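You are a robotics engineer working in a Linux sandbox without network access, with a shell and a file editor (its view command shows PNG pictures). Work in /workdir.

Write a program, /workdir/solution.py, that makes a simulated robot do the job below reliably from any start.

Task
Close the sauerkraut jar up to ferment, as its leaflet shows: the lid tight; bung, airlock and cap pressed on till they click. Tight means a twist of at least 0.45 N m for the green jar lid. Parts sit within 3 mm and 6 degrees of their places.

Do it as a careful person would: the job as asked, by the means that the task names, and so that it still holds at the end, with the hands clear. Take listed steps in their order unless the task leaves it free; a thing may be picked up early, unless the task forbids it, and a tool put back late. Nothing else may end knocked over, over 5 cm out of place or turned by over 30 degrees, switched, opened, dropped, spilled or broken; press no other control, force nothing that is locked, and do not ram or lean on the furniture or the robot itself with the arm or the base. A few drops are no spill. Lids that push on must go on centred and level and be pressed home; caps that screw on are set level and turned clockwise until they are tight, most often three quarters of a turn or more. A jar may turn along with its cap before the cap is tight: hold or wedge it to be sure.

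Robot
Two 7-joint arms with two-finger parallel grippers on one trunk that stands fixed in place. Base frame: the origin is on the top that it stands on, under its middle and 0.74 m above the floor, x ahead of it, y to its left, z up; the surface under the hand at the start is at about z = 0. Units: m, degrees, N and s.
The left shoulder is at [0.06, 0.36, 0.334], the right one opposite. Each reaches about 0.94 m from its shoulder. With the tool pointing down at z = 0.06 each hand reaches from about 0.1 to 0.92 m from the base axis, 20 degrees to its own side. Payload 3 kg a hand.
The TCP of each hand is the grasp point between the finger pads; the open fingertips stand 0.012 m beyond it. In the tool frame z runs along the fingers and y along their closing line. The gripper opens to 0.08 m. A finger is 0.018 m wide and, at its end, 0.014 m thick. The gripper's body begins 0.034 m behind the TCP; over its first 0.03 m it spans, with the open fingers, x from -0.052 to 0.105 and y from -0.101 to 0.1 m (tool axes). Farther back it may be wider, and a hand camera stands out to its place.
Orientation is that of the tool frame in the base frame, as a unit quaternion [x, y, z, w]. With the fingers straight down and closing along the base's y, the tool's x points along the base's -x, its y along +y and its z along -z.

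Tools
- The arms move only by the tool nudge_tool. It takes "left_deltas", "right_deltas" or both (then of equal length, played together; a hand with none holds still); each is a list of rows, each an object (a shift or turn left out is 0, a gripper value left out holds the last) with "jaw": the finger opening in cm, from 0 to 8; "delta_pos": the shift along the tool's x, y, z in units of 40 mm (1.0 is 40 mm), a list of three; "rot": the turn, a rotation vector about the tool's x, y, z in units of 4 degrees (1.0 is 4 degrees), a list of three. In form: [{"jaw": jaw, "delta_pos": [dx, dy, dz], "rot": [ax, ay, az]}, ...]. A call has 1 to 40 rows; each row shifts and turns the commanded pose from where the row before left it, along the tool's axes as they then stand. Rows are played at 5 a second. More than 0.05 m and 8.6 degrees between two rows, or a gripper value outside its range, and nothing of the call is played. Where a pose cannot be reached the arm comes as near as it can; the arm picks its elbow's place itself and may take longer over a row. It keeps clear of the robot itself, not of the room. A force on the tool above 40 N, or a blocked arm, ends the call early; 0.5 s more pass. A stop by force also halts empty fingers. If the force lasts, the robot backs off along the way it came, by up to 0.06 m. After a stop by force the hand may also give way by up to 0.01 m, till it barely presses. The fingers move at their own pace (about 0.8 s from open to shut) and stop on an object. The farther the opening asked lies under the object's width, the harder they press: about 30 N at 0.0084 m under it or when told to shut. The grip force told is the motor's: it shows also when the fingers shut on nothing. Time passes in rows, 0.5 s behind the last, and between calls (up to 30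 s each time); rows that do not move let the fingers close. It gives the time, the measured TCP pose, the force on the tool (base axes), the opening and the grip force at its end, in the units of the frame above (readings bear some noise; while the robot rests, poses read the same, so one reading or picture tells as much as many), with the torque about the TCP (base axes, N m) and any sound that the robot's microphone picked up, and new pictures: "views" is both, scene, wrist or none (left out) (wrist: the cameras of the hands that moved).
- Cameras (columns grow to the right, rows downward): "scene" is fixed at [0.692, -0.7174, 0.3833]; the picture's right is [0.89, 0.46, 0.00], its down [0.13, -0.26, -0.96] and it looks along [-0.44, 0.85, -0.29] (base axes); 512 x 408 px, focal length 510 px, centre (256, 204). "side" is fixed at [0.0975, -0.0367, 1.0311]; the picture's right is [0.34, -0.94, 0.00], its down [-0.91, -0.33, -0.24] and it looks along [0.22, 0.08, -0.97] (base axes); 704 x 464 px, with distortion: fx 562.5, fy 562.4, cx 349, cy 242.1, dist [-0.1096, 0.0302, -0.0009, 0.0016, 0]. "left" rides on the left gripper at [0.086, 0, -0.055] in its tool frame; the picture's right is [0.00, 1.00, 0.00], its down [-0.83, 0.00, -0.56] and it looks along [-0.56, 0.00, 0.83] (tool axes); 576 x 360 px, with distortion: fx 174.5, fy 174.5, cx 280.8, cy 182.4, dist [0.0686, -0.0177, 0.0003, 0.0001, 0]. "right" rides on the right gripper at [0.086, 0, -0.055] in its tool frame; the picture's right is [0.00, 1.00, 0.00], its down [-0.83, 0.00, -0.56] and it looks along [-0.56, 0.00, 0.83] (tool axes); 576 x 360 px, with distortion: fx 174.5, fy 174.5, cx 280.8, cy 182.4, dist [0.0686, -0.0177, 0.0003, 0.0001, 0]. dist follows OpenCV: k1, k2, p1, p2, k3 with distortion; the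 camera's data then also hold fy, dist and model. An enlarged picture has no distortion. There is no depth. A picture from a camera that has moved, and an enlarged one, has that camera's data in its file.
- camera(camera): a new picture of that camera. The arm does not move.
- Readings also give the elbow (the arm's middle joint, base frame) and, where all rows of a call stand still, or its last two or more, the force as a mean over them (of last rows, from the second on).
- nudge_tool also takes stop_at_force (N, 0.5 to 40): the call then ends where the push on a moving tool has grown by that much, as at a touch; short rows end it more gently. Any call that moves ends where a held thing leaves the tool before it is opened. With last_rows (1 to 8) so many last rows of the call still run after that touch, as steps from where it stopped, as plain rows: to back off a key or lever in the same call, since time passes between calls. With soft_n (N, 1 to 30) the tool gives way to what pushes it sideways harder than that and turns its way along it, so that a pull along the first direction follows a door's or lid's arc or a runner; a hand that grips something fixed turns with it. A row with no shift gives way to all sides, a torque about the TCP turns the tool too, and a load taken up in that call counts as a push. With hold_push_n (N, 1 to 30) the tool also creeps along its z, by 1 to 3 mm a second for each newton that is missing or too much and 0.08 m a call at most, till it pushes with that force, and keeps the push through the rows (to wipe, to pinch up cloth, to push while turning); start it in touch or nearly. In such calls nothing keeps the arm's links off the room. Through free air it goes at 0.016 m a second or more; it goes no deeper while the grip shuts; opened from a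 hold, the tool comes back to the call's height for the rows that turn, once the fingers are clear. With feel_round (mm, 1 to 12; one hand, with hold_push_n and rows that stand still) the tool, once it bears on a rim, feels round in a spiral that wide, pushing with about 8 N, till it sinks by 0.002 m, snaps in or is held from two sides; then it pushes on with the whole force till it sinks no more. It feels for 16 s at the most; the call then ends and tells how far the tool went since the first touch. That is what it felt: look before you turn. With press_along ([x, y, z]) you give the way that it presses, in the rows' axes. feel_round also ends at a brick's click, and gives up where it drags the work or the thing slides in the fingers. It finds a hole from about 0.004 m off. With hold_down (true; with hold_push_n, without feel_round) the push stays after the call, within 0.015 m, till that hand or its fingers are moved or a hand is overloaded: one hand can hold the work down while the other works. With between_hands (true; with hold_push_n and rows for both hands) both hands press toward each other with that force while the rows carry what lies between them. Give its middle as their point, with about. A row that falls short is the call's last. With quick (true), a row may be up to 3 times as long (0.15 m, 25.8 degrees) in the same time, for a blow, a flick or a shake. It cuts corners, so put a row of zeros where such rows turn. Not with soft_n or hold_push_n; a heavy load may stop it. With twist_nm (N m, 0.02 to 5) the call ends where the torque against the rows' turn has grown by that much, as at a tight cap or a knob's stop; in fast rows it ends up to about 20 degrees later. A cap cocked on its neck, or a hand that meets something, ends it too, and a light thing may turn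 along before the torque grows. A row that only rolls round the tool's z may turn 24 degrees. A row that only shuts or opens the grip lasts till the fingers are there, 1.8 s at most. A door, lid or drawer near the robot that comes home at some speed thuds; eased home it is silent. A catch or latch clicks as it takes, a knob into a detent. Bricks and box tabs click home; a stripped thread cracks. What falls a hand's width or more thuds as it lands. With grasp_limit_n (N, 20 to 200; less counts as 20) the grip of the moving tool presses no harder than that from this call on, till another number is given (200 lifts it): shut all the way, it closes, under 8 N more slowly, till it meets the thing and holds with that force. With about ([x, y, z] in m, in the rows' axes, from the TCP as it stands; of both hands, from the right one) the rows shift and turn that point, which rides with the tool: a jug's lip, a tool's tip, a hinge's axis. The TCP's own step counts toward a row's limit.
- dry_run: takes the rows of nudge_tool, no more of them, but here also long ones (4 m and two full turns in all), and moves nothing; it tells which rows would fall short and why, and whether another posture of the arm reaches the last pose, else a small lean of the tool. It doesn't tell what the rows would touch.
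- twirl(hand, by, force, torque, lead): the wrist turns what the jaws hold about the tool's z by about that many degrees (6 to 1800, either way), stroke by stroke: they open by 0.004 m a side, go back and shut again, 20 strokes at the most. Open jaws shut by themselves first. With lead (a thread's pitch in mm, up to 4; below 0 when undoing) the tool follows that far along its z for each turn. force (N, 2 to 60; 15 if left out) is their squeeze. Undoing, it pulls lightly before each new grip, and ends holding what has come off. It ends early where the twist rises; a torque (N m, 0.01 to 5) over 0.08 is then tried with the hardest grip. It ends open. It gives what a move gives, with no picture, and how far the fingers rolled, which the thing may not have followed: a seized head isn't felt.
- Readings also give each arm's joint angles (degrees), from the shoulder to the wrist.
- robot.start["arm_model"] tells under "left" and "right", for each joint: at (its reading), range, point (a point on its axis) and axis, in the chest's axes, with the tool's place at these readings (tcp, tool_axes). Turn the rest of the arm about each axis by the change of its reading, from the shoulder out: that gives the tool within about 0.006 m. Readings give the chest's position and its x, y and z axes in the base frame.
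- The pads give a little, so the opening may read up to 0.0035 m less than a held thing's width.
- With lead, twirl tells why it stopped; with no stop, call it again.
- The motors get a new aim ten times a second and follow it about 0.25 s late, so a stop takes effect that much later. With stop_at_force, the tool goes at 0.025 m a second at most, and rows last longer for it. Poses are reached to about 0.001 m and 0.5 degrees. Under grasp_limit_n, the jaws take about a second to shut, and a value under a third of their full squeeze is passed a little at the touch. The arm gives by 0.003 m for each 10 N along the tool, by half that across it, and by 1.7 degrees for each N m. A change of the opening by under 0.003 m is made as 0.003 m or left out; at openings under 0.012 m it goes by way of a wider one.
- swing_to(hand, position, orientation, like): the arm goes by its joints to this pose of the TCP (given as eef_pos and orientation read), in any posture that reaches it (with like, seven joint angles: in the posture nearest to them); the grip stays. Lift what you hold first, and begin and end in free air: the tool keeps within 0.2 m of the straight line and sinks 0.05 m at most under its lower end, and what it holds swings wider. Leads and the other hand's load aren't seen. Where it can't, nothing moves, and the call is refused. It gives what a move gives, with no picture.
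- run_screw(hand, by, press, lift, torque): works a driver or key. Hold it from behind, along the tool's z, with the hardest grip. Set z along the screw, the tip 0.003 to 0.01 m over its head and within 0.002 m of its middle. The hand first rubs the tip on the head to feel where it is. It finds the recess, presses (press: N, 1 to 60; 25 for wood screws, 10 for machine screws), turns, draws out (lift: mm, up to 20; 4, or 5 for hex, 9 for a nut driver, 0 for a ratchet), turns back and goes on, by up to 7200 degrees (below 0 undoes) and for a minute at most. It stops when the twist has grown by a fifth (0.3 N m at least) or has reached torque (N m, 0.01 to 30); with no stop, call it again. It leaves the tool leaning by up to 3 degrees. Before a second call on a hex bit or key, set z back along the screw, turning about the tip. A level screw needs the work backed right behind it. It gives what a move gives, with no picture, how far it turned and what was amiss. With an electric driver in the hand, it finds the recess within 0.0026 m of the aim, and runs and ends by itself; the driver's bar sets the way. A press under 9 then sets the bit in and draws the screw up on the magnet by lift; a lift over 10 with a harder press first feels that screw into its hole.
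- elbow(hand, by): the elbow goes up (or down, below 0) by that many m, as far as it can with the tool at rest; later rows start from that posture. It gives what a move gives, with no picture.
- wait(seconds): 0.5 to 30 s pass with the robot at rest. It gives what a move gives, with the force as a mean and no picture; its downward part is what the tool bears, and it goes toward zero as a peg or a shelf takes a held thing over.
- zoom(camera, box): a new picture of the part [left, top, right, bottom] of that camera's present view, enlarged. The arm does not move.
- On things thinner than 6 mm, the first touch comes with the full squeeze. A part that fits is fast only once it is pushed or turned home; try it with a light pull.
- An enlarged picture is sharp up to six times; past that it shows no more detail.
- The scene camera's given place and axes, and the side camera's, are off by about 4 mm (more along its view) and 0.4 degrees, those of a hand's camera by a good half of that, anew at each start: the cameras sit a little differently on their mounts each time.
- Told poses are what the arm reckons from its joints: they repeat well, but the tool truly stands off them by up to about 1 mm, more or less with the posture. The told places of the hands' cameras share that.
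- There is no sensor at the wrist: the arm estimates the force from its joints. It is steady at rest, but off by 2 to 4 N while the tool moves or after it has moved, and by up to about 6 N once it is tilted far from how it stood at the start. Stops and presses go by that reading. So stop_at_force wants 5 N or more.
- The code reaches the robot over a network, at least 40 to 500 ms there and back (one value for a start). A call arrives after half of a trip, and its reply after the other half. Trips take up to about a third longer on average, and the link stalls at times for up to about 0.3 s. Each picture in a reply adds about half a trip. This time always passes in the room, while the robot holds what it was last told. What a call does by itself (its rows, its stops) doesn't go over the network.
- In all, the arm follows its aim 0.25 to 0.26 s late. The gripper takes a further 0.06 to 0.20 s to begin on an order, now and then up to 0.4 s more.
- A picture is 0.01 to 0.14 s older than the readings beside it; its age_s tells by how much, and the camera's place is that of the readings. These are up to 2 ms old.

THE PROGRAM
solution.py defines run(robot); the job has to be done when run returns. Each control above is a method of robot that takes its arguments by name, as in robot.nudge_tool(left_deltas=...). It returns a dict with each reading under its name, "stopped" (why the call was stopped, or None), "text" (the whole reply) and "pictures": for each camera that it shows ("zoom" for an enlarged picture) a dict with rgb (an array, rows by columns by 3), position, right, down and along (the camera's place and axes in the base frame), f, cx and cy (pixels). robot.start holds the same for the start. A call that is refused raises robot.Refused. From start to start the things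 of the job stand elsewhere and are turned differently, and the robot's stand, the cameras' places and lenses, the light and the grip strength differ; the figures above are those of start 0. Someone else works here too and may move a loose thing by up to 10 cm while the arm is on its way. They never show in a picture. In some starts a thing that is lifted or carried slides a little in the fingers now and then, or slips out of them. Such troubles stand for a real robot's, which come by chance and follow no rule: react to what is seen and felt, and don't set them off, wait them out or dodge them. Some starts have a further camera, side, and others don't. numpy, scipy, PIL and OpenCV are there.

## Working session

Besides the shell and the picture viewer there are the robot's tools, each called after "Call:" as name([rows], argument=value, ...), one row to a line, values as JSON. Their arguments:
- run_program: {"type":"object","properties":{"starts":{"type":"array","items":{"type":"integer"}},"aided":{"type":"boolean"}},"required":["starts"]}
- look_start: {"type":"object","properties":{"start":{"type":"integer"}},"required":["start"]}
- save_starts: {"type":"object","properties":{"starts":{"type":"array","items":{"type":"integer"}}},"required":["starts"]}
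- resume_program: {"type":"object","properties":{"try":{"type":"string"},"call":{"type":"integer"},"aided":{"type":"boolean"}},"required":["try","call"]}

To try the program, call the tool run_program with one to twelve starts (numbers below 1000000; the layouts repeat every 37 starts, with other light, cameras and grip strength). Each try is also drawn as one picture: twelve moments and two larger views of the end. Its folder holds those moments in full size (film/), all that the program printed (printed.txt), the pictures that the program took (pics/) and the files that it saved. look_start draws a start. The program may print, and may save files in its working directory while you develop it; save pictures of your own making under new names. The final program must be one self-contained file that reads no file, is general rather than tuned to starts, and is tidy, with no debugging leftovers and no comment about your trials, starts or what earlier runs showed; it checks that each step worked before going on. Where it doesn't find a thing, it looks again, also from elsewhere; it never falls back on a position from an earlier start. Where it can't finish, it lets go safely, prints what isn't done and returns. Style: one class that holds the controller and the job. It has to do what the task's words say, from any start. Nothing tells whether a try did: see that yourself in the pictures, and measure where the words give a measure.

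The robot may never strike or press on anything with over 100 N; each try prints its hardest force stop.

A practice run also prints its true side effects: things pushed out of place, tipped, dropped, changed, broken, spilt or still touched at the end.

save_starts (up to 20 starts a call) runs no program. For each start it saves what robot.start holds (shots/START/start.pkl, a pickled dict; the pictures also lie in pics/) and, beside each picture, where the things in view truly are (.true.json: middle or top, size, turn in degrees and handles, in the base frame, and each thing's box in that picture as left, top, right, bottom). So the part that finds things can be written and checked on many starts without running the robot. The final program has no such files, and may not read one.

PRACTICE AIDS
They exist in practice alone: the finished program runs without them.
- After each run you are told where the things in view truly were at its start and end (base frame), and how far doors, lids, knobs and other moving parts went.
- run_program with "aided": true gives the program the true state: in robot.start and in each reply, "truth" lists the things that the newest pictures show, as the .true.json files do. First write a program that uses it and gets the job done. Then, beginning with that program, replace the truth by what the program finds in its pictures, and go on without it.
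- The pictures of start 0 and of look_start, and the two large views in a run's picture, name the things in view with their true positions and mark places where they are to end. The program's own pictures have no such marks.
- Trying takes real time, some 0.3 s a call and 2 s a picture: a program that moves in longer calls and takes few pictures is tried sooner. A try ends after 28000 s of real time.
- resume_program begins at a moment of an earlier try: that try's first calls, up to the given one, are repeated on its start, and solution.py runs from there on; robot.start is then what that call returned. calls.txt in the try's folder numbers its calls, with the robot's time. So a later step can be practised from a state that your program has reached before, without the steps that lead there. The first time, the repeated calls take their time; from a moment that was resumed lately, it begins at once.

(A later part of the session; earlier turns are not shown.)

```bash
cd /workdir; cat src/c_shapes.py src/d_see.py
```

```text
# The things. A colour is told against the table's wood, as logarithms of the brightness and of
# red and blue over green.
CELL, RIM = 0.00025, 0.012
WOOD, DARK_WOOD = (0, 0, 0), (-0.43, 0.04, 0.15)
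PAPER, GLARE = (0.32, -0.17, 0.31), (0.8, -0.2, 0.38)
TONES = np.array([[1 / 3, 1 / 3, 1 / 3], [1, -1, 0], [0, -1, 1]])
BOARD = 0.009


def ring(radii, height, count=16):
    """Points on level circles, the circles along the last but one axis."""
    radii, height = np.broadcast_arrays(np.atleast_1d(radii), height)
    return carry(turn(Z, np.arange(count) * 360 / count), np.c_[radii, 0 * radii, height])


def turned(colour, profile, coloured=None, bulk=0.5):
    """A solid of revolution from its (radius, height) profile, and that of its coloured part.

    bulk tells at what share of its height it seems to have its middle."""
    profile, coloured = np.array(profile) / 1000, np.array(coloured or profile) / 1000
    (bore, _), (radius, height) = profile.min(0), profile.max(0)
    mask = np.zeros((int((height + 2 * RIM) / CELL), int((radius + RIM) / CELL)), np.uint8)
    cv2.fillPoly(mask, [np.int32((profile + [0, RIM]) / CELL * 16)], 1, shift=4)
    outside, inside = (cv2.distanceTransform(part, cv2.DIST_L2, 5) for part in (1 - mask, mask))
    hull = ConvexHull(np.vstack([profile, profile * [-1, 1]]) - [0, height * bulk])
    rests = [(np.degrees(np.arctan2(abs(across), -along)), -offset)
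             for (across, along, offset), ends in zip(hull.equations, hull.points[hull.simplices])
             if across > -1e-6 and np.linalg.norm(ends[0] - ends[1]) > 0.009]
    rests.sort(key=lambda rest: (1 < rest[0] < 179, rest[0]))
    if radius > height:
        rests.append((np.degrees(np.arcsin(BOARD / radius)), height / 2))
    reach, level = np.hypot(radius, height / 2), height * 0.6
    return SimpleNamespace(
        colour=colour, profile=profile, coloured=coloured, radius=radius, height=height,
        reach=reach, middle=Z * height * bulk, table=(outside - inside) * CELL, rests=rests,
        spacing=max((radius - bore) / 5, 0.003), yaws=[0],
        within=ring(bore + (radius - bore) * np.array([0.35, 0.7]), level).reshape(-1, 3),
        around=ring(reach + np.array([0.004, 0.01]), level).reshape(-1, 3))


def block(colour, face, planes, yaws):
    """A convex body: the corners of the face that shows, and its planes (normal, offset)."""
    face, planes = np.array(face) / 1000, np.array(planes, float)
    middle = face.mean(0)
    outline = np.linspace(face, np.roll(face, 1, 0), 6, endpoint=False).reshape(-1, 3) - middle
    return SimpleNamespace(
        colour=colour, face=face, reach=np.linalg.norm(face[0] - middle), middle=middle, table=None,
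        normals=unit(planes[:, :3]), offsets=planes[:, 3] / 1000, spacing=0.012, yaws=yaws,
        within=middle + 0.86 * outline, around=middle + 1.14 * outline)


def board(half):
    face = [(half, half, 9), (-half, half, 9), (-half, -half, 9), (half, -half, 9)]
    planes = [(*normal, half) for normal in (X, -X, Y, -Y)] + [(*Z, 9)]
    return block(DARK_WOOD, face, planes, np.arange(0, 90, 6))


def distance(shape, points):
    """How far points, given in a shape's frame, lie outside it."""
    if shape.table is None:
        return (points @ shape.normals.T - shape.offsets).max(-1)
    rows, columns = (points[..., 2] + RIM) / CELL, np.hypot(points[..., 0], points[..., 1]) / CELL
    row = np.clip(rows, 0, shape.table.shape[0] - 1)
    column = np.minimum(columns, shape.table.shape[1] - 1)
    near = shape.table[(row + 0.5).astype(int), (column + 0.5).astype(int)]
    return near + np.hypot(rows - row, columns - column) * CELL


SHAPES = {
    'leaflet': block(PAPER, [(-96.5, -210, 3), (-96.5, 210, 3), (55, 210, 265), (55, -210, 265)],
                     [(-262, 0, 151.5, 85), (*X, 97), (*Y, 210), (*-Y, 210), (*Z, 265)],
                     np.arange(-60, 61, 5)),
    'jar': turned((0.05, -0.18, -0.03), [
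        (0, 0), (54, 0), (54, 89.4), (46, 98.6), (46, 118), (42, 118), (42, 98.6), (49.6, 89.4),
        (49.6, 79.5), (0, 79.5)], [(0, 56), (49.6, 56), (49.6, 79.5), (0, 79.5)]),
    'lid': turned((-0.3, -0.52, 0.08), [
        (47.5, 0), (50.4, 0), (50.4, 21.9), (23.6, 21.9), (23.6, 37), (8.8, 37), (8.8, 18),
        (47.5, 18)]),
    'seal': turned((-0.1, 0.43, -0.19), [
        (37.4, 0), (41.6, 0), (41.6, 7), (45.9, 7), (45.9, 12), (37.4, 12)]),
    'guard': turned((0.52, -0.21, 0.33), [
        (0, 0), (39, 0), (39, 4), (6, 4), (6, 31), (3.5, 35), (0, 35)]),
    'weight': turned((0, -0.37, 0.5), [(6.9, 0), (34, 0), (34, 11), (13, 11), (13, 28), (6.9, 28)]),
    'cap': turned((-0.43, 0.7, 0.23), [(18.5, 0), (21, 0), (21, 13), (0, 13), (0, 10), (18.5, 10)]),
    'bell': turned((-0.1, -0.04, -0.72), [
        (8, 0), (10.5, 0), (10.5, 35), (0, 35), (0, 33), (8, 33)]),
    'bung': turned((-0.98, -0.15, 0.32), [
        (4.9, 0), (7.2, 0), (8.6, 2.7), (8.6, 13), (12.9, 13), (12.9, 25), (6, 25), (4.9, 23)]),
    'body': turned((0.22, -0.25, 0.4), [
        (0, 0), (3, 0), (4.3, 3), (4.3, 20), (11, 20), (18, 24.8), (18, 75), (15.5, 75), (15.5, 26),
        (0, 26)], bulk=0.65),
    'large board': board(125),
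    'small board': board(80),
    'stand': turned(WOOD, [(4.8, 0), (20, 0), (20, 24), (4.8, 24)]),
}


def middle_of(name, pose):
    return carry(pose, SHAPES[name].middle[None])[..., 0, :]


def top_of(name, pose):
    """The middle of a round thing's upper end."""
    return pose[:3, 3] + pose[:3, 2] * SHAPES[name].height


def underside(name, pose):
    """The height of a round thing's lowest point."""
    return carry(pose, ring(*SHAPES[name].profile.T))[..., 2].min()


def fitting(host, seat, loose, holds, grip, press_jaws=None):
    """How a part goes on, in mm.

    seat: the height of its foot over its host's foot when it is home.
    loose: how much higher it stands when the hand has set it on.
    holds: where it can be pinched, as (way off the axis, width, lowest level, highest level).
    grip: the most that the fingers may press it with, in N.
    press_jaws: for a push fit, the opening with which both fingertips stand on its top."""
    return SimpleNamespace(
        host=host, seat=seat / 1000, loose=loose / 1000, holds=np.array(holds) / 1000, grip=grip,
        press_jaws=press_jaws and press_jaws / 1000)


STEPS = {
    'guard': fitting('jar', 80, 0, [(0, 12, 6, 33)], FULL_GRIP),
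    'weight': fitting('guard', 4, 0, [(0, 26, 12, 28), (0, 68, 0, 11)], FULL_GRIP),
    'seal': fitting('jar', 111, 5, [(41.6, 8.5, 4, 12), (-41.6, 8.5, 4, 12)], FULL_GRIP, 72),
    'lid': fitting('jar', 105, 7.5, [(0, 47.2, 22, 37)], FULL_GRIP),
    'bung': fitting('lid', 24, 10, [(0, 25.8, 13, 25), (0, 17.2, 2, 13)], LIGHT_GRIP, 4),
    'body': fitting('bung', 5, 8.5, [(0, 36, 26, 75)], LIGHT_GRIP, 20),
    'bell': fitting('body', 30, 19, [(0, 21, 0, 35)], LIGHT_GRIP),
    'cap': fitting('body', 66, 1.5, [(0, 42, 0, 13)], LIGHT_GRIP, 12),
}
SPINS = turn(Z, np.arange(0, 360, 15))
BLIND = 0.35  # With the tool's x raised more than this, its camera does not see a seat below.
DROP = 0.015  # How far over the table a part that is laid down is lined up.
KNOB = 0.0325  # Height of the TCP over the lid's foot when the fingers hold its knob.
PITCH, THREAD = 0.005, 540  # The lid's thread: lead for each turn, and degrees to its end.
TIGHT = 0.45  # The twist, in N m, at which the lid is tight.
# Spots over which a hand takes its wide pictures, till all things are found.
LOOKOUTS = [('right', 0.38, -0.15), ('left', 0.34, 0.28), ('right', 0.3, 0.05),
            ('right', 0.3, -0.42), ('left', 0.3, 0.52), ('right', 0.55, -0.38),
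            ('left', 0.55, 0.45), ('left', 0.45, 0), ('left', 0.14, 0.22), ('right', 0.14, -0.22)]


def grips_at(name, off_axis, width, low, high):
    """Tool poses, in a part's frame, at which the pads cover enough of a hold; tilts; costs."""
    shape = SHAPES[name]
    level, side, tilt = grid(np.arange(low - 0.008, high + 0.008, max((high - low) / 14, 0.001)),
                             np.arange(-2, 3) * 0.003, np.arange(-165, 181, 15))
    grips = shift(np.c_[side, off_axis + 0 * side, level]) @ POINTING_DOWN @ turn(Y, tilt)
    line = carry(np.linalg.inv(grips), np.linspace([0, off_axis, low], [0, off_axis, high], 100))
    covered = (np.abs(line[..., ::2] - [0, 0.0035]) < 0.0085).all(-1).mean(1) * (high - low)
    spheres = hand_spheres(width + 0.002)
    gaps = distance(shape, carry(shift(Z * -0.001) @ grips, spheres[:, :3])) - spheres[:, 3]
    good = (gaps.min(1) > 0) & (covered > 0.007)
    costs = (0.006 / (np.maximum(covered, 0.007) - 0.004) + 80 * np.abs(side)
             + 4 * (tilt % 90 > 0) + 1.5 * (tilt > 20))
    return grips[good], tilt[good], costs[good]


def grips_on(name):
    """The width and the grips of each hold.

    A long part can also be taken by its ends, off its axis so that a pad bears on an open rim."""
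    for hold in STEPS[name].holds:
        yield hold[1], *grips_at(name, *hold)
    shape, tilts = SHAPES[name], np.array([-90, 90])
    if shape.height > 1.5 * shape.radius:
        grips = shift(Z * shape.height / 2) @ turn(X, tilts) @ shift([-0.004, 0, -0.008])
        yield shape.height, grips, tilts, np.full(2, 8)


# Pictures.
def project(view, points):
    """Pixels and depths of points."""
    points = local(view.eye, points)
    depth = np.maximum(points[..., 2], 0.005)
    return points[..., :2] / depth[..., None] * view.focal + view.centre, depth


def rays(view, pixels):
    flat = (pixels - view.centre) / view.focal
    return np.insert(flat, 2, 1, -1) @ view.eye[:3, :3].T


def sample(image, pixels):
    """An image's values at a table of pixels; zero outside it."""
    return cv2.remap(image, np.float32(pixels), None, cv2.INTER_LINEAR)


def likeness(view, wood, colour):
    """For each pixel, from -1 to 1: whether it has this colour rather than a background's."""
    def tones_of(rgb):
        logs = np.log((np.minimum(rgb, 255) + 10) / (wood + 10))
        return np.float32(logs @ TONES.T)

    def odds(typical):
        spread = 0.03 + 0.16 * np.abs(typical)
        spread = np.float32([0.2, *np.maximum(spread[1:], 0.7 * spread[1:].max())])
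        usual = np.vstack([np.add(typical, np.outer([-0.3, 0, 0.3, 0.55], X)),
                           np.average([typical, GLARE], 0, (3, 1))])
        shown = tones_of((wood + 10) * np.exp(usual @ np.linalg.inv(TONES).T) - 10)
        return sum((1 + (((tones - tone) / spread) ** 2).sum(-1) / 6) ** -4 for tone in shown) / 2

    tones = tones_of(shrink(view.rgb))
    backgrounds = {WOOD: 1, DARK_WOOD: 1, PAPER: shrink(view.paper)}
    rivals = sum(share * odds(rival) for rival, share in backgrounds.items() if rival != colour)
    like = 2 / (1 + (rivals + 0.04) / odds(colour)) - 1
    return cv2.resize(np.float32(like), view.free.shape[::-1]) * view.free


def shrink(image):
    return cv2.resize(image, None, fx=0.5, fy=0.5, interpolation=cv2.INTER_AREA)


def silhouette(view, shape, pose):
    """The pixels that a thing's colour covers."""
    if shape.table is None:
        patches = [project(view, carry(pose, shape.face))[0]]
    else:
        mesh = project(view, carry(pose, ring(*shape.coloured.T, 20)))[0]
        patches = np.stack([np.roll(mesh, corner, (0, 1))
                            for corner in ((0, 0), (0, 1), (1, 1), (1, 0))], 2).reshape(-1, 4, 2)
    mask = np.zeros(view.free.shape, np.uint8)
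    for patch in np.int32(np.clip(patches, -9999, 9999)):
        cv2.fillConvexPoly(mask, patch, 1)
    return np.float32(mask)


def slide(view, clues, marks, middle, reach):
    """How far to shift a thing, on its level, so that its marks lie best on a picture's clues."""
    pixel, depth = project(view, middle)
    pad = int(min(reach * view.focal / depth, 160) / 2) + 1
    sums = cv2.matchTemplate(np.pad(clues, ((pad, pad), (pad, pad), (0, 0))), marks, cv2.TM_CCORR)
    ray = rays(view, pixel + 2 * (np.array(cv2.minMaxLoc(sums)[3]) - pad))
    eye = view.eye[:3, 3]
    return sums.max(), shift(eye + ray * (middle - eye)[2] / min(ray[2], -0.05) - middle)


def edge_field(rgb):
    """Strength and direction of the colour edges, as a vector at twice the normal's angle."""
    smooth = cv2.GaussianBlur(rgb, (0, 0), 1.1)
    level = cv2.GaussianBlur(rgb.mean(-1), (0, 0), 6)[..., None] + 30
    gx, gy = (cv2.Sobel(smooth, -1, *order) / 8 / level for order in ((1, 0), (0, 1)))
    field = np.dstack([(gx * gx - gy * gy).sum(-1), 2 * (gx * gy).sum(-1)])
    return cv2.GaussianBlur(field, (0, 0), 0.8) / 0.015 ** 2


def edge_normals(view, points, tangents):
    """Pixels, depths and normals of edge points, and the normals at twice their angle."""
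    pixels, depth = project(view, points)
    nx, ny = (unit(project(view, points + 1e-4 * tangents)[0] - pixels) @ [[0, 1], [-1, 0]]).T
    return pixels, depth, np.c_[nx, ny], np.c_[nx * nx - ny * ny, 2 * nx * ny]


def nearest_edges(view, points, tangents, reach):
    """For points on a model's edges: the picture's edge within reach pixels across each.

    Gives the way in space in which each point is seen to be off, by how much in metres and in
    pixels, and how clear that edge is."""
    pixels, depth, normals, doubled = edge_normals(view, points, tangents)
    steps = np.arange(-reach - 1, reach + 2)
    field = sample(view.field, pixels[:, None] + steps[:, None] * normals[:, None])
    strength = np.sqrt(np.maximum((field * doubled[:, None]).sum(-1), 0))
    before, here, after = strength[:, :-2], strength[:, 1:-1], strength[:, 2:]
    clear = ((here >= before) & (here > after)) * here / (here + 1)
    best = np.arange(len(points)), (clear * np.exp(-(steps[1:-1] / reach) ** 2)).argmax(1)
    between = (after - before)[best] / np.maximum(2 * (2 * here - before - after)[best], 1e-6)
    offsets = steps[1:-1][best[1]] + np.clip(between, -0.5, 0.5)
    lean = -(normals * (pixels - view.centre)).sum(1) / view.focal
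    ways = np.c_[normals, lean] @ view.eye[:3, :3].T
    return ways, offsets * depth / view.focal, offsets, clear[best]


def wire_edges(segments, count=20):
    """Points and tangents along straight edges."""
    points = np.linspace(segments[:, 0], segments[:, 1], count + 2, axis=1)[:, 1:-1]
    return points.reshape(-1, 3), np.repeat(unit(segments[:, 1] - segments[:, 0]), count, 0)


def round_edges(shape, eye):
    """Points and tangents on the rims and flanks of a solid that are seen from eye."""
    spacing = max(shape.radius, shape.height / 2) / 12
    points, tangents = [], []
    for (r, z), (next_r, next_z) in zip(shape.profile, np.roll(shape.profile, -1, 0)):
        around = np.linspace(0, 2 * np.pi, int(2 * np.pi * r / spacing), endpoint=False)
        points.append(np.c_[r * np.cos(around), r * np.sin(around), z + 0 * around])
        tangents.append(np.c_[-np.sin(around), np.cos(around), 0 * around])
        if next_z > z:
            graze = (r + (next_r - r) / (next_z - z) * (eye[2] - z)) / (np.hypot(*eye[:2]) + 1e-9)
            for side in (1, -1) if abs(graze) < 1 else ():
                around = np.arctan2(eye[1], eye[0]) + side * np.arccos(graze)
                ends = np.outer([r, next_r], [np.cos(around), np.sin(around), 0])
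                ends[:, 2] = z, next_z
                flank = wire_edges(ends[None], int(np.hypot(next_r - r, next_z - z) / spacing))
                points.append(flank[0])
                tangents.append(flank[1])
    points, tangents = np.vstack(points), np.vstack(tangents)
    steps = np.linspace(0.15, 1, 45) ** 2 * np.hypot(2 * shape.radius, shape.height)
    sights = points[:, None] + steps[:, None] * unit(eye - points)[:, None]
    seen = distance(shape, sights).min(1) > -1.2 * CELL
    return points[seen], tangents[seen]


def pad_edges(opening):
    """The edges of the dark finger pads that a hand's own camera sees."""
    corners = np.array(PAD) / 1000 + opening / 2 * Y
    one = corners[[[0, 1], [1, 2], [0, 3], [1, 4], [2, 5]]]
    return wire_edges(np.vstack([one, one * [1, -1, 1]]), 12)


def fit_edges(view, edges, guess, middle, slack, reaches, axes=np.eye(3)):
    """Moves a model from its guessed pose till its edges lie on the picture's.

    edges(pose) gives the points and tangents that show. slack tells how far the model's middle
    may be off along the axes, and how far it may be turned about them. Gives the pose, and how
    well the picture bears out each point."""
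    pose, frame = guess, np.kron(np.eye(2), axes.T)
    stiffness = frame.T @ np.diag(np.r_[slack[:3], np.radians(slack[3:])] ** -2.0) @ frame
    for reach in reaches:
        points, tangents = edges(pose)
        if len(points) < 12:
            return pose, np.zeros(1)
        for _ in range(3):
            pivot = carry(pose, middle[None])[0]
            strayed = np.r_[pivot - carry(guess, middle[None])[0],
                            np.radians(turn_of(pose @ np.linalg.inv(guess)))]
            ways, misses, offsets, clear = nearest_edges(view, points, tangents, reach)
            rows = np.c_[ways, np.cross(points - pivot, ways)]
            pixel = np.linalg.norm(pivot - view.eye[:3, 3]) / view.focal
            step = np.zeros(6)
            for _ in range(3):
                left = (misses - rows @ step) / pixel / max(reach / 2.5, 0.8)
                weights = clear / (1 + left ** 2) ** 2 * 60 / len(points) / (pixel ** 2 + 1e-4 ** 2)
                step = np.linalg.solve(rows.T * weights @ rows + stiffness,
                                       rows.T * weights @ misses - stiffness @ strayed)
            rotation = turn(unit(step[3:]), np.degrees(np.linalg.norm(step[3:])))
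            move = shift(pivot + step[:3]) @ rotation @ shift(-pivot)
            pose, points, tangents = move @ pose, carry(move, points), tangents @ move[:3, :3].T
    offsets, clear = nearest_edges(view, points, tangents, 2)[2:]
    return pose, np.minimum(clear * 2, 1) * np.exp(-(offsets / 2) ** 2)
```

```bash
cd /workdir; cat src/e_move.py
```

```text
class Fermenter:
    """The controller and the job."""

    class Trouble(Exception):
        """A step did not work."""

    def __init__(self, robot):
        self.robot = robot
        self.reading = robot.start
        self.lens = dict(robot.start['pictures'])
        self.camera = {hand: CAMERA for hand in HANDS}
        self.wood = {}
        self.poses = {}
        self.stack = []
        self.load = None
        self.hand = None
        self.shunned = {hand: [] for hand in HANDS}
        self.unseen_height = 0.27
        self.settled = True
        self.clicked = False
        self.thread_left = THREAD
        self.random = np.random.default_rng(0)

    # ----- Readings and plain moves -----

    def call(self, control, **arguments):
        self.reading = getattr(self.robot, control)(**arguments)
        self.settled = control == 'wait'
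        self.clicked |= any(sound in self.reading['text'] for sound in ('snap', 'click'))
        if self.load and not self.holds(self.load.hand, self.load.width):
            self.lose_load()
        return self.reading

    def holds(self, hand, width):
        """Whether the fingers press on something of about this width."""
        return (-0.012 < self.opening(hand) - width < 0.003 and self.opening(hand) > 0.003
                and self.reading[f'{hand}_grip_force'] > 3)

    def lose_load(self):
        """Notes that the load has fallen: onto its seat if it hung over it, else onto the table."""
        name, pose = self.load.name, self.placed()[self.load.name]
        if self.off_seat(name)[0] < 0.01:
            self.poses[name] = self.seat(name, STEPS[name].loose)
            self.stack.append(name)
        else:
            self.poses[name] = shift(Z * (BOARD / 2 - underside(name, pose))) @ pose
        self.load = None
        raise self.Trouble(f'the {name} has slipped out of the fingers')

    def tool(self, hand):
        pose = shift(self.reading[f'{hand}_eef_pos'])
        pose[:3, :3] = Rotation.from_quat(self.reading[f'{hand}_orientation']).as_matrix()
        return pose

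    def joints(self, hand):
        return np.array(self.reading[f'{hand}_joint angles'])

    def opening(self, hand):
        return self.reading[f'{hand}_opening']

    def force(self, hand):
        return np.array(self.reading[f'{hand}_ft_force'])

    def twist(self, hand):
        return self.reading[f'{hand}_torque'][2]

    def play(self, hand, rows, **options):
        """Plays rows till their end or a stop; tells whether they were stopped."""
        for first in range(0, len(rows), 40):
            if self.call('nudge_tool', **{f'{hand}_deltas': rows[first:first + 40]},
                         **options)['stopped']:
                return True
        return False

    def rows_to(self, hand, target, step):
        way = np.linalg.inv(self.tool(hand)) @ target
        offset, rotation = way[:3, 3], turn_of(way)
        count = int(max(np.linalg.norm(offset) / step, np.linalg.norm(rotation) / 6)) + 1
        turns = Rotation.from_rotvec(np.outer(np.arange(count), rotation / count), degrees=True)
        return [{'delta_pos': part.tolist(), 'rot': (rotation / count / 4).tolist()}
                for part in turns.inv().apply(offset / count / 0.04)]

    def glide(self, hand, target, step=0.015, **options):
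        """Moves the tool along a straight line; tells whether it was stopped."""
        return self.play(hand, self.rows_to(hand, target, step), **options)

    def set_jaws(self, hand, opening, grip=FULL_GRIP):
        rows = [{'jaw': float(np.clip(opening * 100, 0, 8))}]
        if self.play(hand, rows, grasp_limit_n=grip):
            self.play(hand, rows)

    def lift(self, hand, height):
        self.glide(hand, shift(way_out(self.tool(hand)) * height) @ self.tool(hand))

    def lean_on(self, hand, newtons, roll=0):
        """One small step toward a push of so many newtons straight down; tells if it was stopped.

        The arm sags outward under the load, which would tip the jar. So the step leans toward
        the shoulder, and gives way to what pushes it sideways. A roll follows the lid's thread."""
        force, tool = self.force(hand), self.tool(hand)
        inward = unit((SHOULDER[hand] - tool[:3, 3]) * [1, 1, 0])
        depth = np.clip((newtons - force[2]) * 0.00015, -0.003, 0.0025)
        step = depth * (0.2 * inward - Z) + force * [0.00006, 0.00006, 0] - PITCH * roll / 360 * Z
        row = {'delta_pos': (step @ tool[:3, :3] / 0.08).tolist(), 'rot': [0, 0, roll / 8]}
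        return self.play(hand, [row, row])

    def bear_on(self, hand, newtons):
        """Pushes down in small steps till the push is that hard, or something clicks home."""
        for _ in range(20):
            if self.clicked or self.force(hand)[2] > newtons - 2 or self.lean_on(hand, newtons):
                return

    # ----- Room to move in -----

    def gap(self, points, skip=()):
        """How far points are from the table and the things on it."""
        gap = points[..., 2] - self.unseen_height
        low = points[..., 2] < 0.4
        nearest, points = gap[low], points[low]
        for name, pose in self.poses.items():
            if name not in skip:
                nearest = np.minimum(nearest, distance(SHAPES[name], local(pose, points)))
        gap[low] = nearest
        return gap

    def hand_room(self, tools, opening, skip=()):
        spheres = hand_spheres(opening)
        return (self.gap(carry(tools, spheres[:, :3]), skip) - spheres[:, 3]).min(-1)

    def arm_room(self, hand, frames, other_joints=None, leeway=0):
        """How far an arm keeps from the things and from the robot itself.

        A swing has to keep well away from the arm's own column; straight moves have some leeway."""
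        def between(middles, radii, spheres):
            gaps = cdist(middles.reshape(-1, 3), spheres[:, :3]) - spheres[:, 3]
            return (gaps.min(1).reshape(len(middles), -1) - radii).min(1)

        middles, radii = arm_spheres(frames)
        other = OTHER[hand]
        if other_joints is None:
            other_joints = self.joints(other)
        other_frames = arm_frames(other, other_joints)
        other_middles, other_radii = arm_spheres(other_frames)
        fingers = hand_spheres(self.opening(other))[:-len(PALM)]
        others = np.vstack([MAST, COLUMN + [*SHOULDER[other], 0]]
                           + [np.c_[points, other_radii] for points in other_middles]
                           + [np.c_[carry(tool, fingers[:, :3]), fingers[:, 3]]
                              for tool in other_frames[:, 7]])
        limbs = slice(3, -len(PALM))
        bulges = carry(frames[:, 1], BULGES)
        shoulder = np.linalg.norm(bulges[:, :, None] - middles[:, None, 7:], axis=-1)
        return np.min([
            (self.gap(middles[:, limbs]) - radii[limbs]).min(1),
            between(middles, radii, others),
            between(middles[:, 3:], radii[3:], COLUMN + [*SHOULDER[hand], -leeway]),
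            (shoulder - BULGE_RADIUS + leeway - radii[7:]).min((1, 2))], 0)

    def travel_room(self, hand, joints):
        frames = arm_frames(hand, joints)
        room = np.min([self.arm_room(hand, frames), frames[:, 7, 2, 3] - 0.06,
                       self.hand_room(frames[:, 7], self.opening(hand))], 0)
        if self.load and self.load.hand == hand:
            rings = ring(*SHAPES[self.load.name].profile.T)
            points = carry(frames[:, 7] @ self.load.pose, rings.reshape(-1, 3))
            room = np.minimum(room, self.gap(points).min(-1))
        return room

    def best_posture(self, hand, tracks, costs, other_joints=None):
        """The cheapest of the tracks of tool poses that the arm can follow, clear of everything.

        Gives its cost, its index and the posture at its first pose."""
        index = np.flatnonzero(np.isfinite(costs))
        last_joint = np.arange(JOINT_LOW[6] + 9, JOINT_HIGH[6] - 6, 6.0)
        first = arm_postures(hand, tracks[index, :1], last_joint).reshape(-1, 7)
        index = np.repeat(index, 4 * len(last_joint))
        costs = costs[index] + np.nan_to_num(np.abs(first - self.joints(hand)).max(1)) / 150
        costs += sum(3 * (np.abs(first - joints).max(1) < 25) for joints in self.shunned[hand])
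        ranks = costs + strain(first)
        order = np.argsort(ranks)[:np.isfinite(ranks).sum()]
        for begin in range(0, min(len(order), 1500), 150):
            tried = order[begin:begin + 150]
            joints, worst = first[tried], 0
            for tools, leeway in zip(np.swapaxes(tracks[index[tried]], 0, 1), (0, 0.03)):
                joints, miss = follow(hand, joints, tools)
                room = self.arm_room(hand, arm_frames(hand, joints), other_joints, leeway)
                here = (strain(joints) + (np.abs(joints - first[tried]).max(1) / 60) ** 2
                        + 0.008 / (np.abs(room) + 0.004))
                worst = np.maximum(worst, np.where((room > 0) & (miss < 0.001), here, np.inf))
            totals = costs[tried] + worst
            if np.isfinite(totals).any():
                best = tried[totals.argmin()]
                return totals.min(), index[best], first[best]
        raise self.Trouble(f'the {hand} arm has no posture for this')

    def route(self, hand, goal):
        """Postures between which the arm can swing clear of everything, the goal last."""
        def spare(postures):
            margins = at_ends + 0.0002 * cdist(postures, [start, goal])
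            return self.travel_room(hand, postures) - np.minimum(margins.min(1), 0.012)

        start = self.joints(hand)
        at_ends = self.travel_room(hand, np.array([start, goal])) - 0.003
        stops = np.linspace(start, goal, 5)
        tools = shift(np.outer([0.04, 0.1, 0.2], Z))[:, None] @ arm_frames(hand, stops)[:, 7]
        raised = arm_postures(hand, tools, stops[:, 6])
        raised = np.vstack([raised[np.abs(raised - stops[:, None]).max(-1) < 70],
                            stops - [0, 20, 0, 0, 0, 0, 0]])
        for spread in (8, 20, 40, 30) if at_ends[1] > -0.003 else ():
            loose = np.repeat(np.vstack([stops, raised]), 3, 0)
            nodes = np.vstack([raised, loose + self.random.normal(0, spread, loose.shape)])
            nodes = nodes[((nodes > JOINT_LOW + 4) & (nodes < JOINT_HIGH - 8)).all(1)]
            nodes = np.vstack([start, goal, nodes[spare(nodes) > 0.01]])
            lengths, free = cdist(nodes, nodes) + 30, set()
            for _ in range(150):
                before = dijkstra(lengths, indices=0, return_predecessors=True)[1]
                if before[1] < 0:
                    break
                path = [1]
                while path[0]:
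                    path.insert(0, before[path[0]])
                for leg in sorted(set(zip(path, path[1:])) - free):
                    ends = nodes[list(leg)]
                    steps = np.linspace(*ends, int(np.ptp(ends, axis=0).max() / 2) + 2)
                    if spare(steps).min() < 0:
                        lengths[leg] = lengths[leg[::-1]] = 0
                        break
                    free.add(leg)
                else:
                    return nodes[path[1:]]
        self.shunned[hand].append(goal)
        raise self.Trouble(f'the {hand} arm has no free way')

    def swing(self, hand, goal):
        """Goes to a posture by the joints, in shorter legs where a long one is refused.

        No leg takes the tool far, or the robot might choose a way of its own for it."""
        stops, stride = list(self.route(hand, goal)), 70
        for _ in range(60):
            way = stops[0] - self.joints(hand)
            path = arm_frames(hand, np.linspace(self.joints(hand), stops[0], 9))[:, 7, :3, 3]
            length = np.linalg.norm(np.diff(path, axis=0), axis=1).sum()
            legs = int(max(np.abs(way).max() / stride, length / 0.45)) + 1
            joints = self.joints(hand) + way / legs
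            tool = arm_frames(hand, joints)[0, 7]
            try:
                self.call('swing_to', hand=hand, position=tool[:3, 3].tolist(),
                          orientation=Rotation.from_matrix(tool[:3, :3]).as_quat().tolist(),
                          like=joints.tolist())
            except self.robot.Refused:
                stride = np.abs(way / legs).max() / 2.2
                if stride < 4:
                    break
                continue
            if self.reading['stopped']:
                raise self.Trouble(self.reading['stopped'])
            stops = stops[legs == 1:]
            if not stops:
                return
        self.shunned[hand].append(goal)
        raise self.Trouble(f'the {hand} arm does not swing there')

    def park(self, hand):
        if np.abs(self.joints(hand) - PARKED).max() > 10:
            self.swing(hand, PARKED)

    # ----- Pictures -----

    def eye(self, hand):
        return self.tool(hand) @ self.camera[hand]

    def picture(self, hand, middle, radius):
        """An enlarged picture of what lies within radius of a point."""
        if not self.settled:
            self.call('wait', seconds=0.5)
        lens, eye = self.lens[hand], self.eye(hand)
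        size = np.array(lens['rgb'].shape[1::-1])
        points = local(eye, middle) + radius * np.array([X, -X, Y, -Y, Z, -Z])
        flat = np.clip(points[:, :2] / np.maximum(points[:, 2:], 0.01), -1.5, 1.5)
        bend = np.polyval([*lens['dist'][1::-1], 1], np.minimum((flat ** 2).sum(1), 2))
        pixels = np.clip(lens['f'] * flat * bend[:, None] + [lens['cx'], lens['cy']], 0, size)
        half = size / 2 * np.clip((np.ptp(pixels, axis=0) / size).max(), 1 / 6, 1)
        centre = np.clip((pixels.min(0) + pixels.max(0)) / 2, half, size - half)
        box = [int(round(value)) for value in (*(centre - half), *(centre + half))]
        shot = self.robot.zoom(camera=hand, box=box)['pictures']['zoom']
        return self.view(hand, shot)

    def stand_back(self, hand, middle, span, heights, headings, slants=(5, 22, 38), skip=()):
        """Brings a camera to where it has a free view of a point from about this far."""
        heading, height, slant, far = grid(headings, heights, slants, (1, 1.3))
        sights = (shift(middle) @ turn(Z, heading) @ turn(Y, height - 90)
                  @ shift(np.outer(far * span, Z)))
        tools = sights @ POINTING_DOWN @ turn(Y, slant) @ shift(-CAMERA[:3, 3])
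        line = middle + np.linspace(0.1, 0.8, 12)[:, None] * (sights[:, None, :3, 3] - middle)
        hidden = np.clip(1 - self.gap(line, skip).min(1) / 0.02, 0, 3)
        free = self.hand_room(tools, self.opening(hand)) > 0.02
        costs = np.where(free, 2 * hidden + 3 * far, np.inf)
        self.park(OTHER[hand])
        self.swing(hand, self.best_posture(hand, tools[:, None], costs)[2])
```

```bash
cd /workdir; cat src/f_find.py
```

```text
    def view(self, hand, shot):
        rgb = np.float32(shot['rgb'])
        view = SimpleNamespace(hand=hand, eye=self.eye(hand), focal=shot['f'], rgb=rgb,
                               centre=np.array([shot['cx'], shot['cy']]), field=edge_field(rgb),
                               free=np.ones(rgb.shape[:2], np.float32))
        view.paper = np.zeros_like(view.free)
        if 'leaflet' in self.poses:
            view.paper = silhouette(view, SHAPES['leaflet'], self.poses['leaflet'])
        view.free[:3] = view.free[-3:] = view.free[:, :3] = view.free[:, -3:] = 0
        for box in BLINDS:
            corners = np.transpose(grid(*box)) / 1000 + self.opening(hand) / 2 * Y
            for side in (1, -1):
                pixels = project(view, carry(self.tool(hand), corners * [1, side, 1]))[0]
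                cv2.fillConvexPoly(view.free, cv2.convexHull(np.int32(pixels)), 0)
        return view

    def edges(self, view, name, pose):
        """The points and tangents of a thing's edges that would show at that pose."""
        shape, eye = SHAPES[name], view.eye[:3, 3]
        if shape.table is None:
            points, tangents = wire_edges(np.stack([shape.face, np.roll(shape.face, 1, 0)], 1), 40)
        else:
            points, tangents = round_edges(shape, local(pose, eye))
        points, tangents = carry(pose, points), tangents @ pose[:3, :3].T
        steps = np.arange(0.004, 0.16, 0.004)
        sights = points[:, None] + steps[:, None] * unit(eye - points)[:, None]
        seen = sample(view.free, project(view, points)[0][None])[0] > 0.99
        for other, place in self.placed().items():
            if other != name and seen.any() and SHAPES[other].table is not None:
                seen[seen] = distance(SHAPES[other], local(place, sights[seen])).min(1) > -0.0005
        return points[seen], tangents[seen]

    def placed(self):
        """The poses of all things, the one in the hand included."""
        if not self.load:
            return self.poses
        return {**self.poses, self.load.name: self.tool(self.load.hand) @ self.load.pose}

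    # ----- Finding things -----

    def likely_places(self, view, name, middle, radius, level):
        """Upright poses around a point at which the picture shows a thing's colour and size."""
        shape = SHAPES[name]
        x, y, yaw = grid(*[np.arange(-radius, radius, shape.spacing)] * 2, shape.yaws)
        near = np.hypot(x, y) < radius
        poses = shift(np.c_[x + middle[0], y + middle[1], 0 * x + level][near]) @ turn(Z, yaw[near])
        like, scores = likeness(view, self.wood[view.hand], shape.colour), 0
        corner = np.array(like.shape[::-1]) - 1
        for points, sign in ((shape.within, 1), (shape.around, -1)):
            pixels = np.clip(project(view, carry(poses, points))[0], 0, corner)
            values = np.where(view.free > 0, like, -0.6)[tuple(pixels.astype(int).T[::-1])]
            scores = scores + sign * values.mean(0) / 2
        middles = middle_of(name, poses)
        probes = middles * [1, 1, 0] + Z * (level + BOARD * (0.5 if 'board' in name else 1.2))
        for other, place in self.poses.items():
            if other != name and not {name, other} <= set(self.stack):
                scores[distance(SHAPES[other], local(place, probes)) < -0.002] = -1
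        for _ in range(4):
            best = scores.argmax()
            if scores[best] < 0.25:
                break
            yield poses[best]
            scores[np.linalg.norm(middles - middles[best], axis=1) < shape.reach] = -1

    def resting_poses(self, name, middle, level, spacing=15):
        """The ways in which a thing can lie on that level."""
        shape = SHAPES[name]
        return [shift([*middle[:2], level + height]) @ turn(Z, heading) @ turn(Y, tilt)
                @ shift(-shape.middle) for tilt, height in shape.rests
                for heading in np.arange(0, 360, spacing / max(np.sin(np.radians(tilt)), 0.01))]

    def best_matches(self, view, name, guesses, like, area):
        """The first few and the most telling of the guesses, each shifted to where it fits best."""
        shape, matches = SHAPES[name], []
        lines = view.field / (np.linalg.norm(view.field, axis=-1, keepdims=True) + 1)
        clues = shrink(np.dstack([like, lines * view.free[..., None]]))
        for guess in guesses:
            pixels, _, _, doubled = edge_normals(view, *self.edges(view, name, guess))
            marks = np.dstack([silhouette(view, shape, guess) / area, np.zeros_like(lines)])
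            marks[pixels[:, 1].astype(int), pixels[:, 0].astype(int), 1:] = doubled / 130
            score, move = slide(view, clues, shrink(marks), middle_of(name, guess),
                                0.015 + shape.reach / 10)
            matches.append((score, move @ guess))
        ranked = sorted(matches[3:], key=lambda match: -match[0])
        return [pose for _, pose in matches[:3] + ranked[:6]]

    def best_fit(self, view, name, guesses, slack):
        """The pose that explains the picture best, with how well its edges and its colour show.

        slack is in mm and degrees, along the base's axes, or the tool's for a thing in the hand."""
        shape, slack = SHAPES[name], np.array(slack) / [1000, 1000, 1000, 1, 1, 1]
        like = likeness(view, self.wood[view.hand], shape.colour)
        held = bool(self.load) and self.load.name == name
        axes = self.tool(view.hand)[:3, :3] if held else np.eye(3)
        area = max(silhouette(view, shape, guesses[0]).sum(), 50)
        if not held:
            guesses = [guesses[0]] + self.best_matches(view, name, guesses, like, area)
        widest, fits = int(np.clip(np.sqrt(area) / 12, 5, 14)), []
        for start in guesses:
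            pose, support = fit_edges(view, lambda pose: self.edges(view, name, pose), start,
                                      shape.middle, slack, (widest, widest // 2 + 1, 3), axes)
            mask = silhouette(view, shape, pose) * view.free
            cover = (like * mask).sum()
            strayed = (30 * np.linalg.norm(middle_of(name, pose) - middle_of(name, guesses[0]))
                       + 0.015 * angle_between(pose[:3, 2], guesses[0][:3, 2]))
            merit = cover / area + (support - 0.4).sum() / 100 - held * strayed
            fits.append((merit, support.mean(), cover / max(mask.sum(), 50), pose))
        _, support, fill, pose = max(fits, key=lambda fit: fit[0])
        return pose, support, fill

    def look_at(self, hand, name, guesses, slack, enough=0.6):
        """A thing's pose from an enlarged picture of it; None if it is not near these guesses.

        enough is the share of its edges that has to show; with None, its colour counts too."""
        view = self.picture(hand, middle_of(name, guesses[0]), SHAPES[name].reach + 0.012)
        pose, support, fill = self.best_fit(view, name, guesses, slack)
        return pose if support > (enough or 0.72 - fill / 5) else None

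    def calibrate(self, hand):
        """Finds where the camera truly sits by its view of the fingers."""
        tool, (points, tangents) = self.tool(hand), pad_edges(self.opening(hand))
        view = self.picture(hand, tool[:3, 3], 0.058)
        pose, support = max(
            (fit_edges(view, lambda pose: (carry(pose, points), tangents @ pose[:3, :3].T), guess,
                       np.zeros(3), [0.02] * 3 + [0.01] * 3, (14, 7, 3))
             for guess in tool @ shift(np.transpose(grid(*[[-0.003, 0, 0.003]] * 3)))),
            key=lambda fit: fit[1].mean())
        if support.mean() < 0.65:
            raise self.Trouble(f'the {hand} camera does not show the fingers')
        self.camera[hand] = shift(-local(tool, pose[:3, 3])) @ self.camera[hand]

    def overview(self, hand, spot):
        """A wide picture from high over a spot."""
        self.stand_back(hand, spot, 0.5, (80,), (-20, 0, 20), (20,))
        if hand not in self.wood:
            self.calibrate(hand)
        view = self.picture(hand, spot + 0.06 * X, 0.36)
        if hand not in self.wood:
            table = np.transpose(grid(np.arange(0.14, 0.5, 0.01), np.arange(-0.5, 0.6, 0.01), [0]))
            pixels = project(view, table)[0][None]
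            seen = sample(view.free, pixels) > 0.99
            self.wood[hand] = np.median(sample(view.rgb, pixels)[seen], 0)
        return view

    def search_areas(self, name, spot):
        """Where a thing may be in a wide picture of a spot: middles, radii and levels."""
        if name == 'stand':
            return [(pose[:3, 3], 0.075, BOARD) for other, pose in self.poses.items()
                    if other == 'small board']
        if name in self.stack:
            return [(spot, 0.3, self.poses[name][2, 3])]
        areas = [(spot, 0.42 if name == 'leaflet' else 0.3, 0)]
        if 'lid' in self.stack:
            areas.append((self.poses['lid'][:3, 3], 0.05, self.poses['lid'][2, 3] + 0.022))
        return areas

    def search(self, view, name, spot):
        """Tries the likely places of a thing in a wide picture; gives its pose or None."""
        loose = name in STEPS and name not in self.stack
        slack = (8, 8, 5, 10, 10, 10) if loose else (20, 20, 1, 0.2, 0.2, 5)
        enough = 0.6 if name in self.stack else None
        for middle, radius, level in self.search_areas(name, spot):
            for place in self.likely_places(view, name, middle, radius, level):
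                lying = loose and self.resting_poses(name, place[:3, 3], level + BOARD / 2)
                pose = self.look_at(view.hand, name, lying or [place], slack, enough)
                if pose is not None and not (loose and self.in_jar(name, pose)):
                    return pose
        return None

    def in_jar(self, name, pose):
        """Whether a pose lies inside the jar, whose glass can look like a clear part."""
        jar = self.poses.get('jar')
        return jar is not None and distance(SHAPES['jar'], local(jar, middle_of(name, pose))) < 0

    def survey(self):
        """Looks from one lookout after another till every thing is found."""
        for hand, *spot in LOOKOUTS:
            spot = np.array([*spot, 0])
            try:
                view = self.overview(hand, spot)
            except self.Trouble:
                continue
            for name in SHAPES:
                if name not in self.poses:
                    pose = self.search(view, name, spot)
                    if pose is not None:
                        self.poses[name] = pose
            if len(self.poses) == len(SHAPES) and len(self.wood) == 2:
                break
        missing = [name for name in ('leaflet', 'jar', *STEPS) if name not in self.poses]
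        if missing:
            raise self.Trouble('not found: ' + ', '.join(missing))
        self.stack, self.unseen_height = ['jar'], 0

    def find_again(self, name):
        """Looks for a thing that is not where it was, first from over its last place."""
        last = self.poses[name][:3, 3] * [1, 1, 0]
        spots = sorted((np.array([*spot, 0]) for _, *spot in LOOKOUTS),
                       key=lambda spot: np.linalg.norm(spot - last))
        for spot in [last] + spots:
            hand = self.load.hand if self.load else self.nearest_hands(spot)[0]
            try:
                pose = self.search(self.overview(hand, spot), name, spot)
            except self.Trouble:
                continue
            if pose is not None:
                return self.note(name, pose)
        raise self.Trouble(f'the {name} is nowhere to be seen')

    def note(self, name, pose):
        """Takes a thing's new pose; the jar and all that is on it shift together."""
        if name in self.stack:
            move = shift(middle_of(name, pose) - middle_of(name, self.poses[name]))
            self.poses.update({other: move @ self.poses[other] for other in self.stack})
        self.poses[name] = pose

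    def nearest_hands(self, point):
        return sorted(HANDS, key=lambda hand: np.linalg.norm(point - SHOULDER[hand]))

    def inspect(self, name):
        """Takes a close, slanting look at a loose part, along its axis if it lies."""
        span = 0.17 + SHAPES[name].radius
        for _ in range(3):
            pose = self.poses[name]
            middle = middle_of(name, pose)
            headings = np.arange(0, 360, 20)
            if abs(pose[2, 2]) < 0.7:
                headings = np.degrees(np.arctan2(pose[1, 2], pose[0, 2])) + np.add.outer(
                    [0, 180], [-40, -20, 0, 20, 40]).ravel()
            hand = self.nearest_hands(middle)[0]
            self.stand_back(hand, middle, span, (50, 62), headings, skip=(name,))
            guesses = [pose] + self.resting_poses(name, middle, underside(name, pose))
            pose = self.look_at(hand, name, guesses, (6, 6, 6, 12, 12, 12), None)
            if pose is not None:
                return self.note(name, pose)
            self.shunned[hand].append(self.joints(hand))
            self.find_again(name)
        raise self.Trouble(f'the {name} cannot be made out')
```

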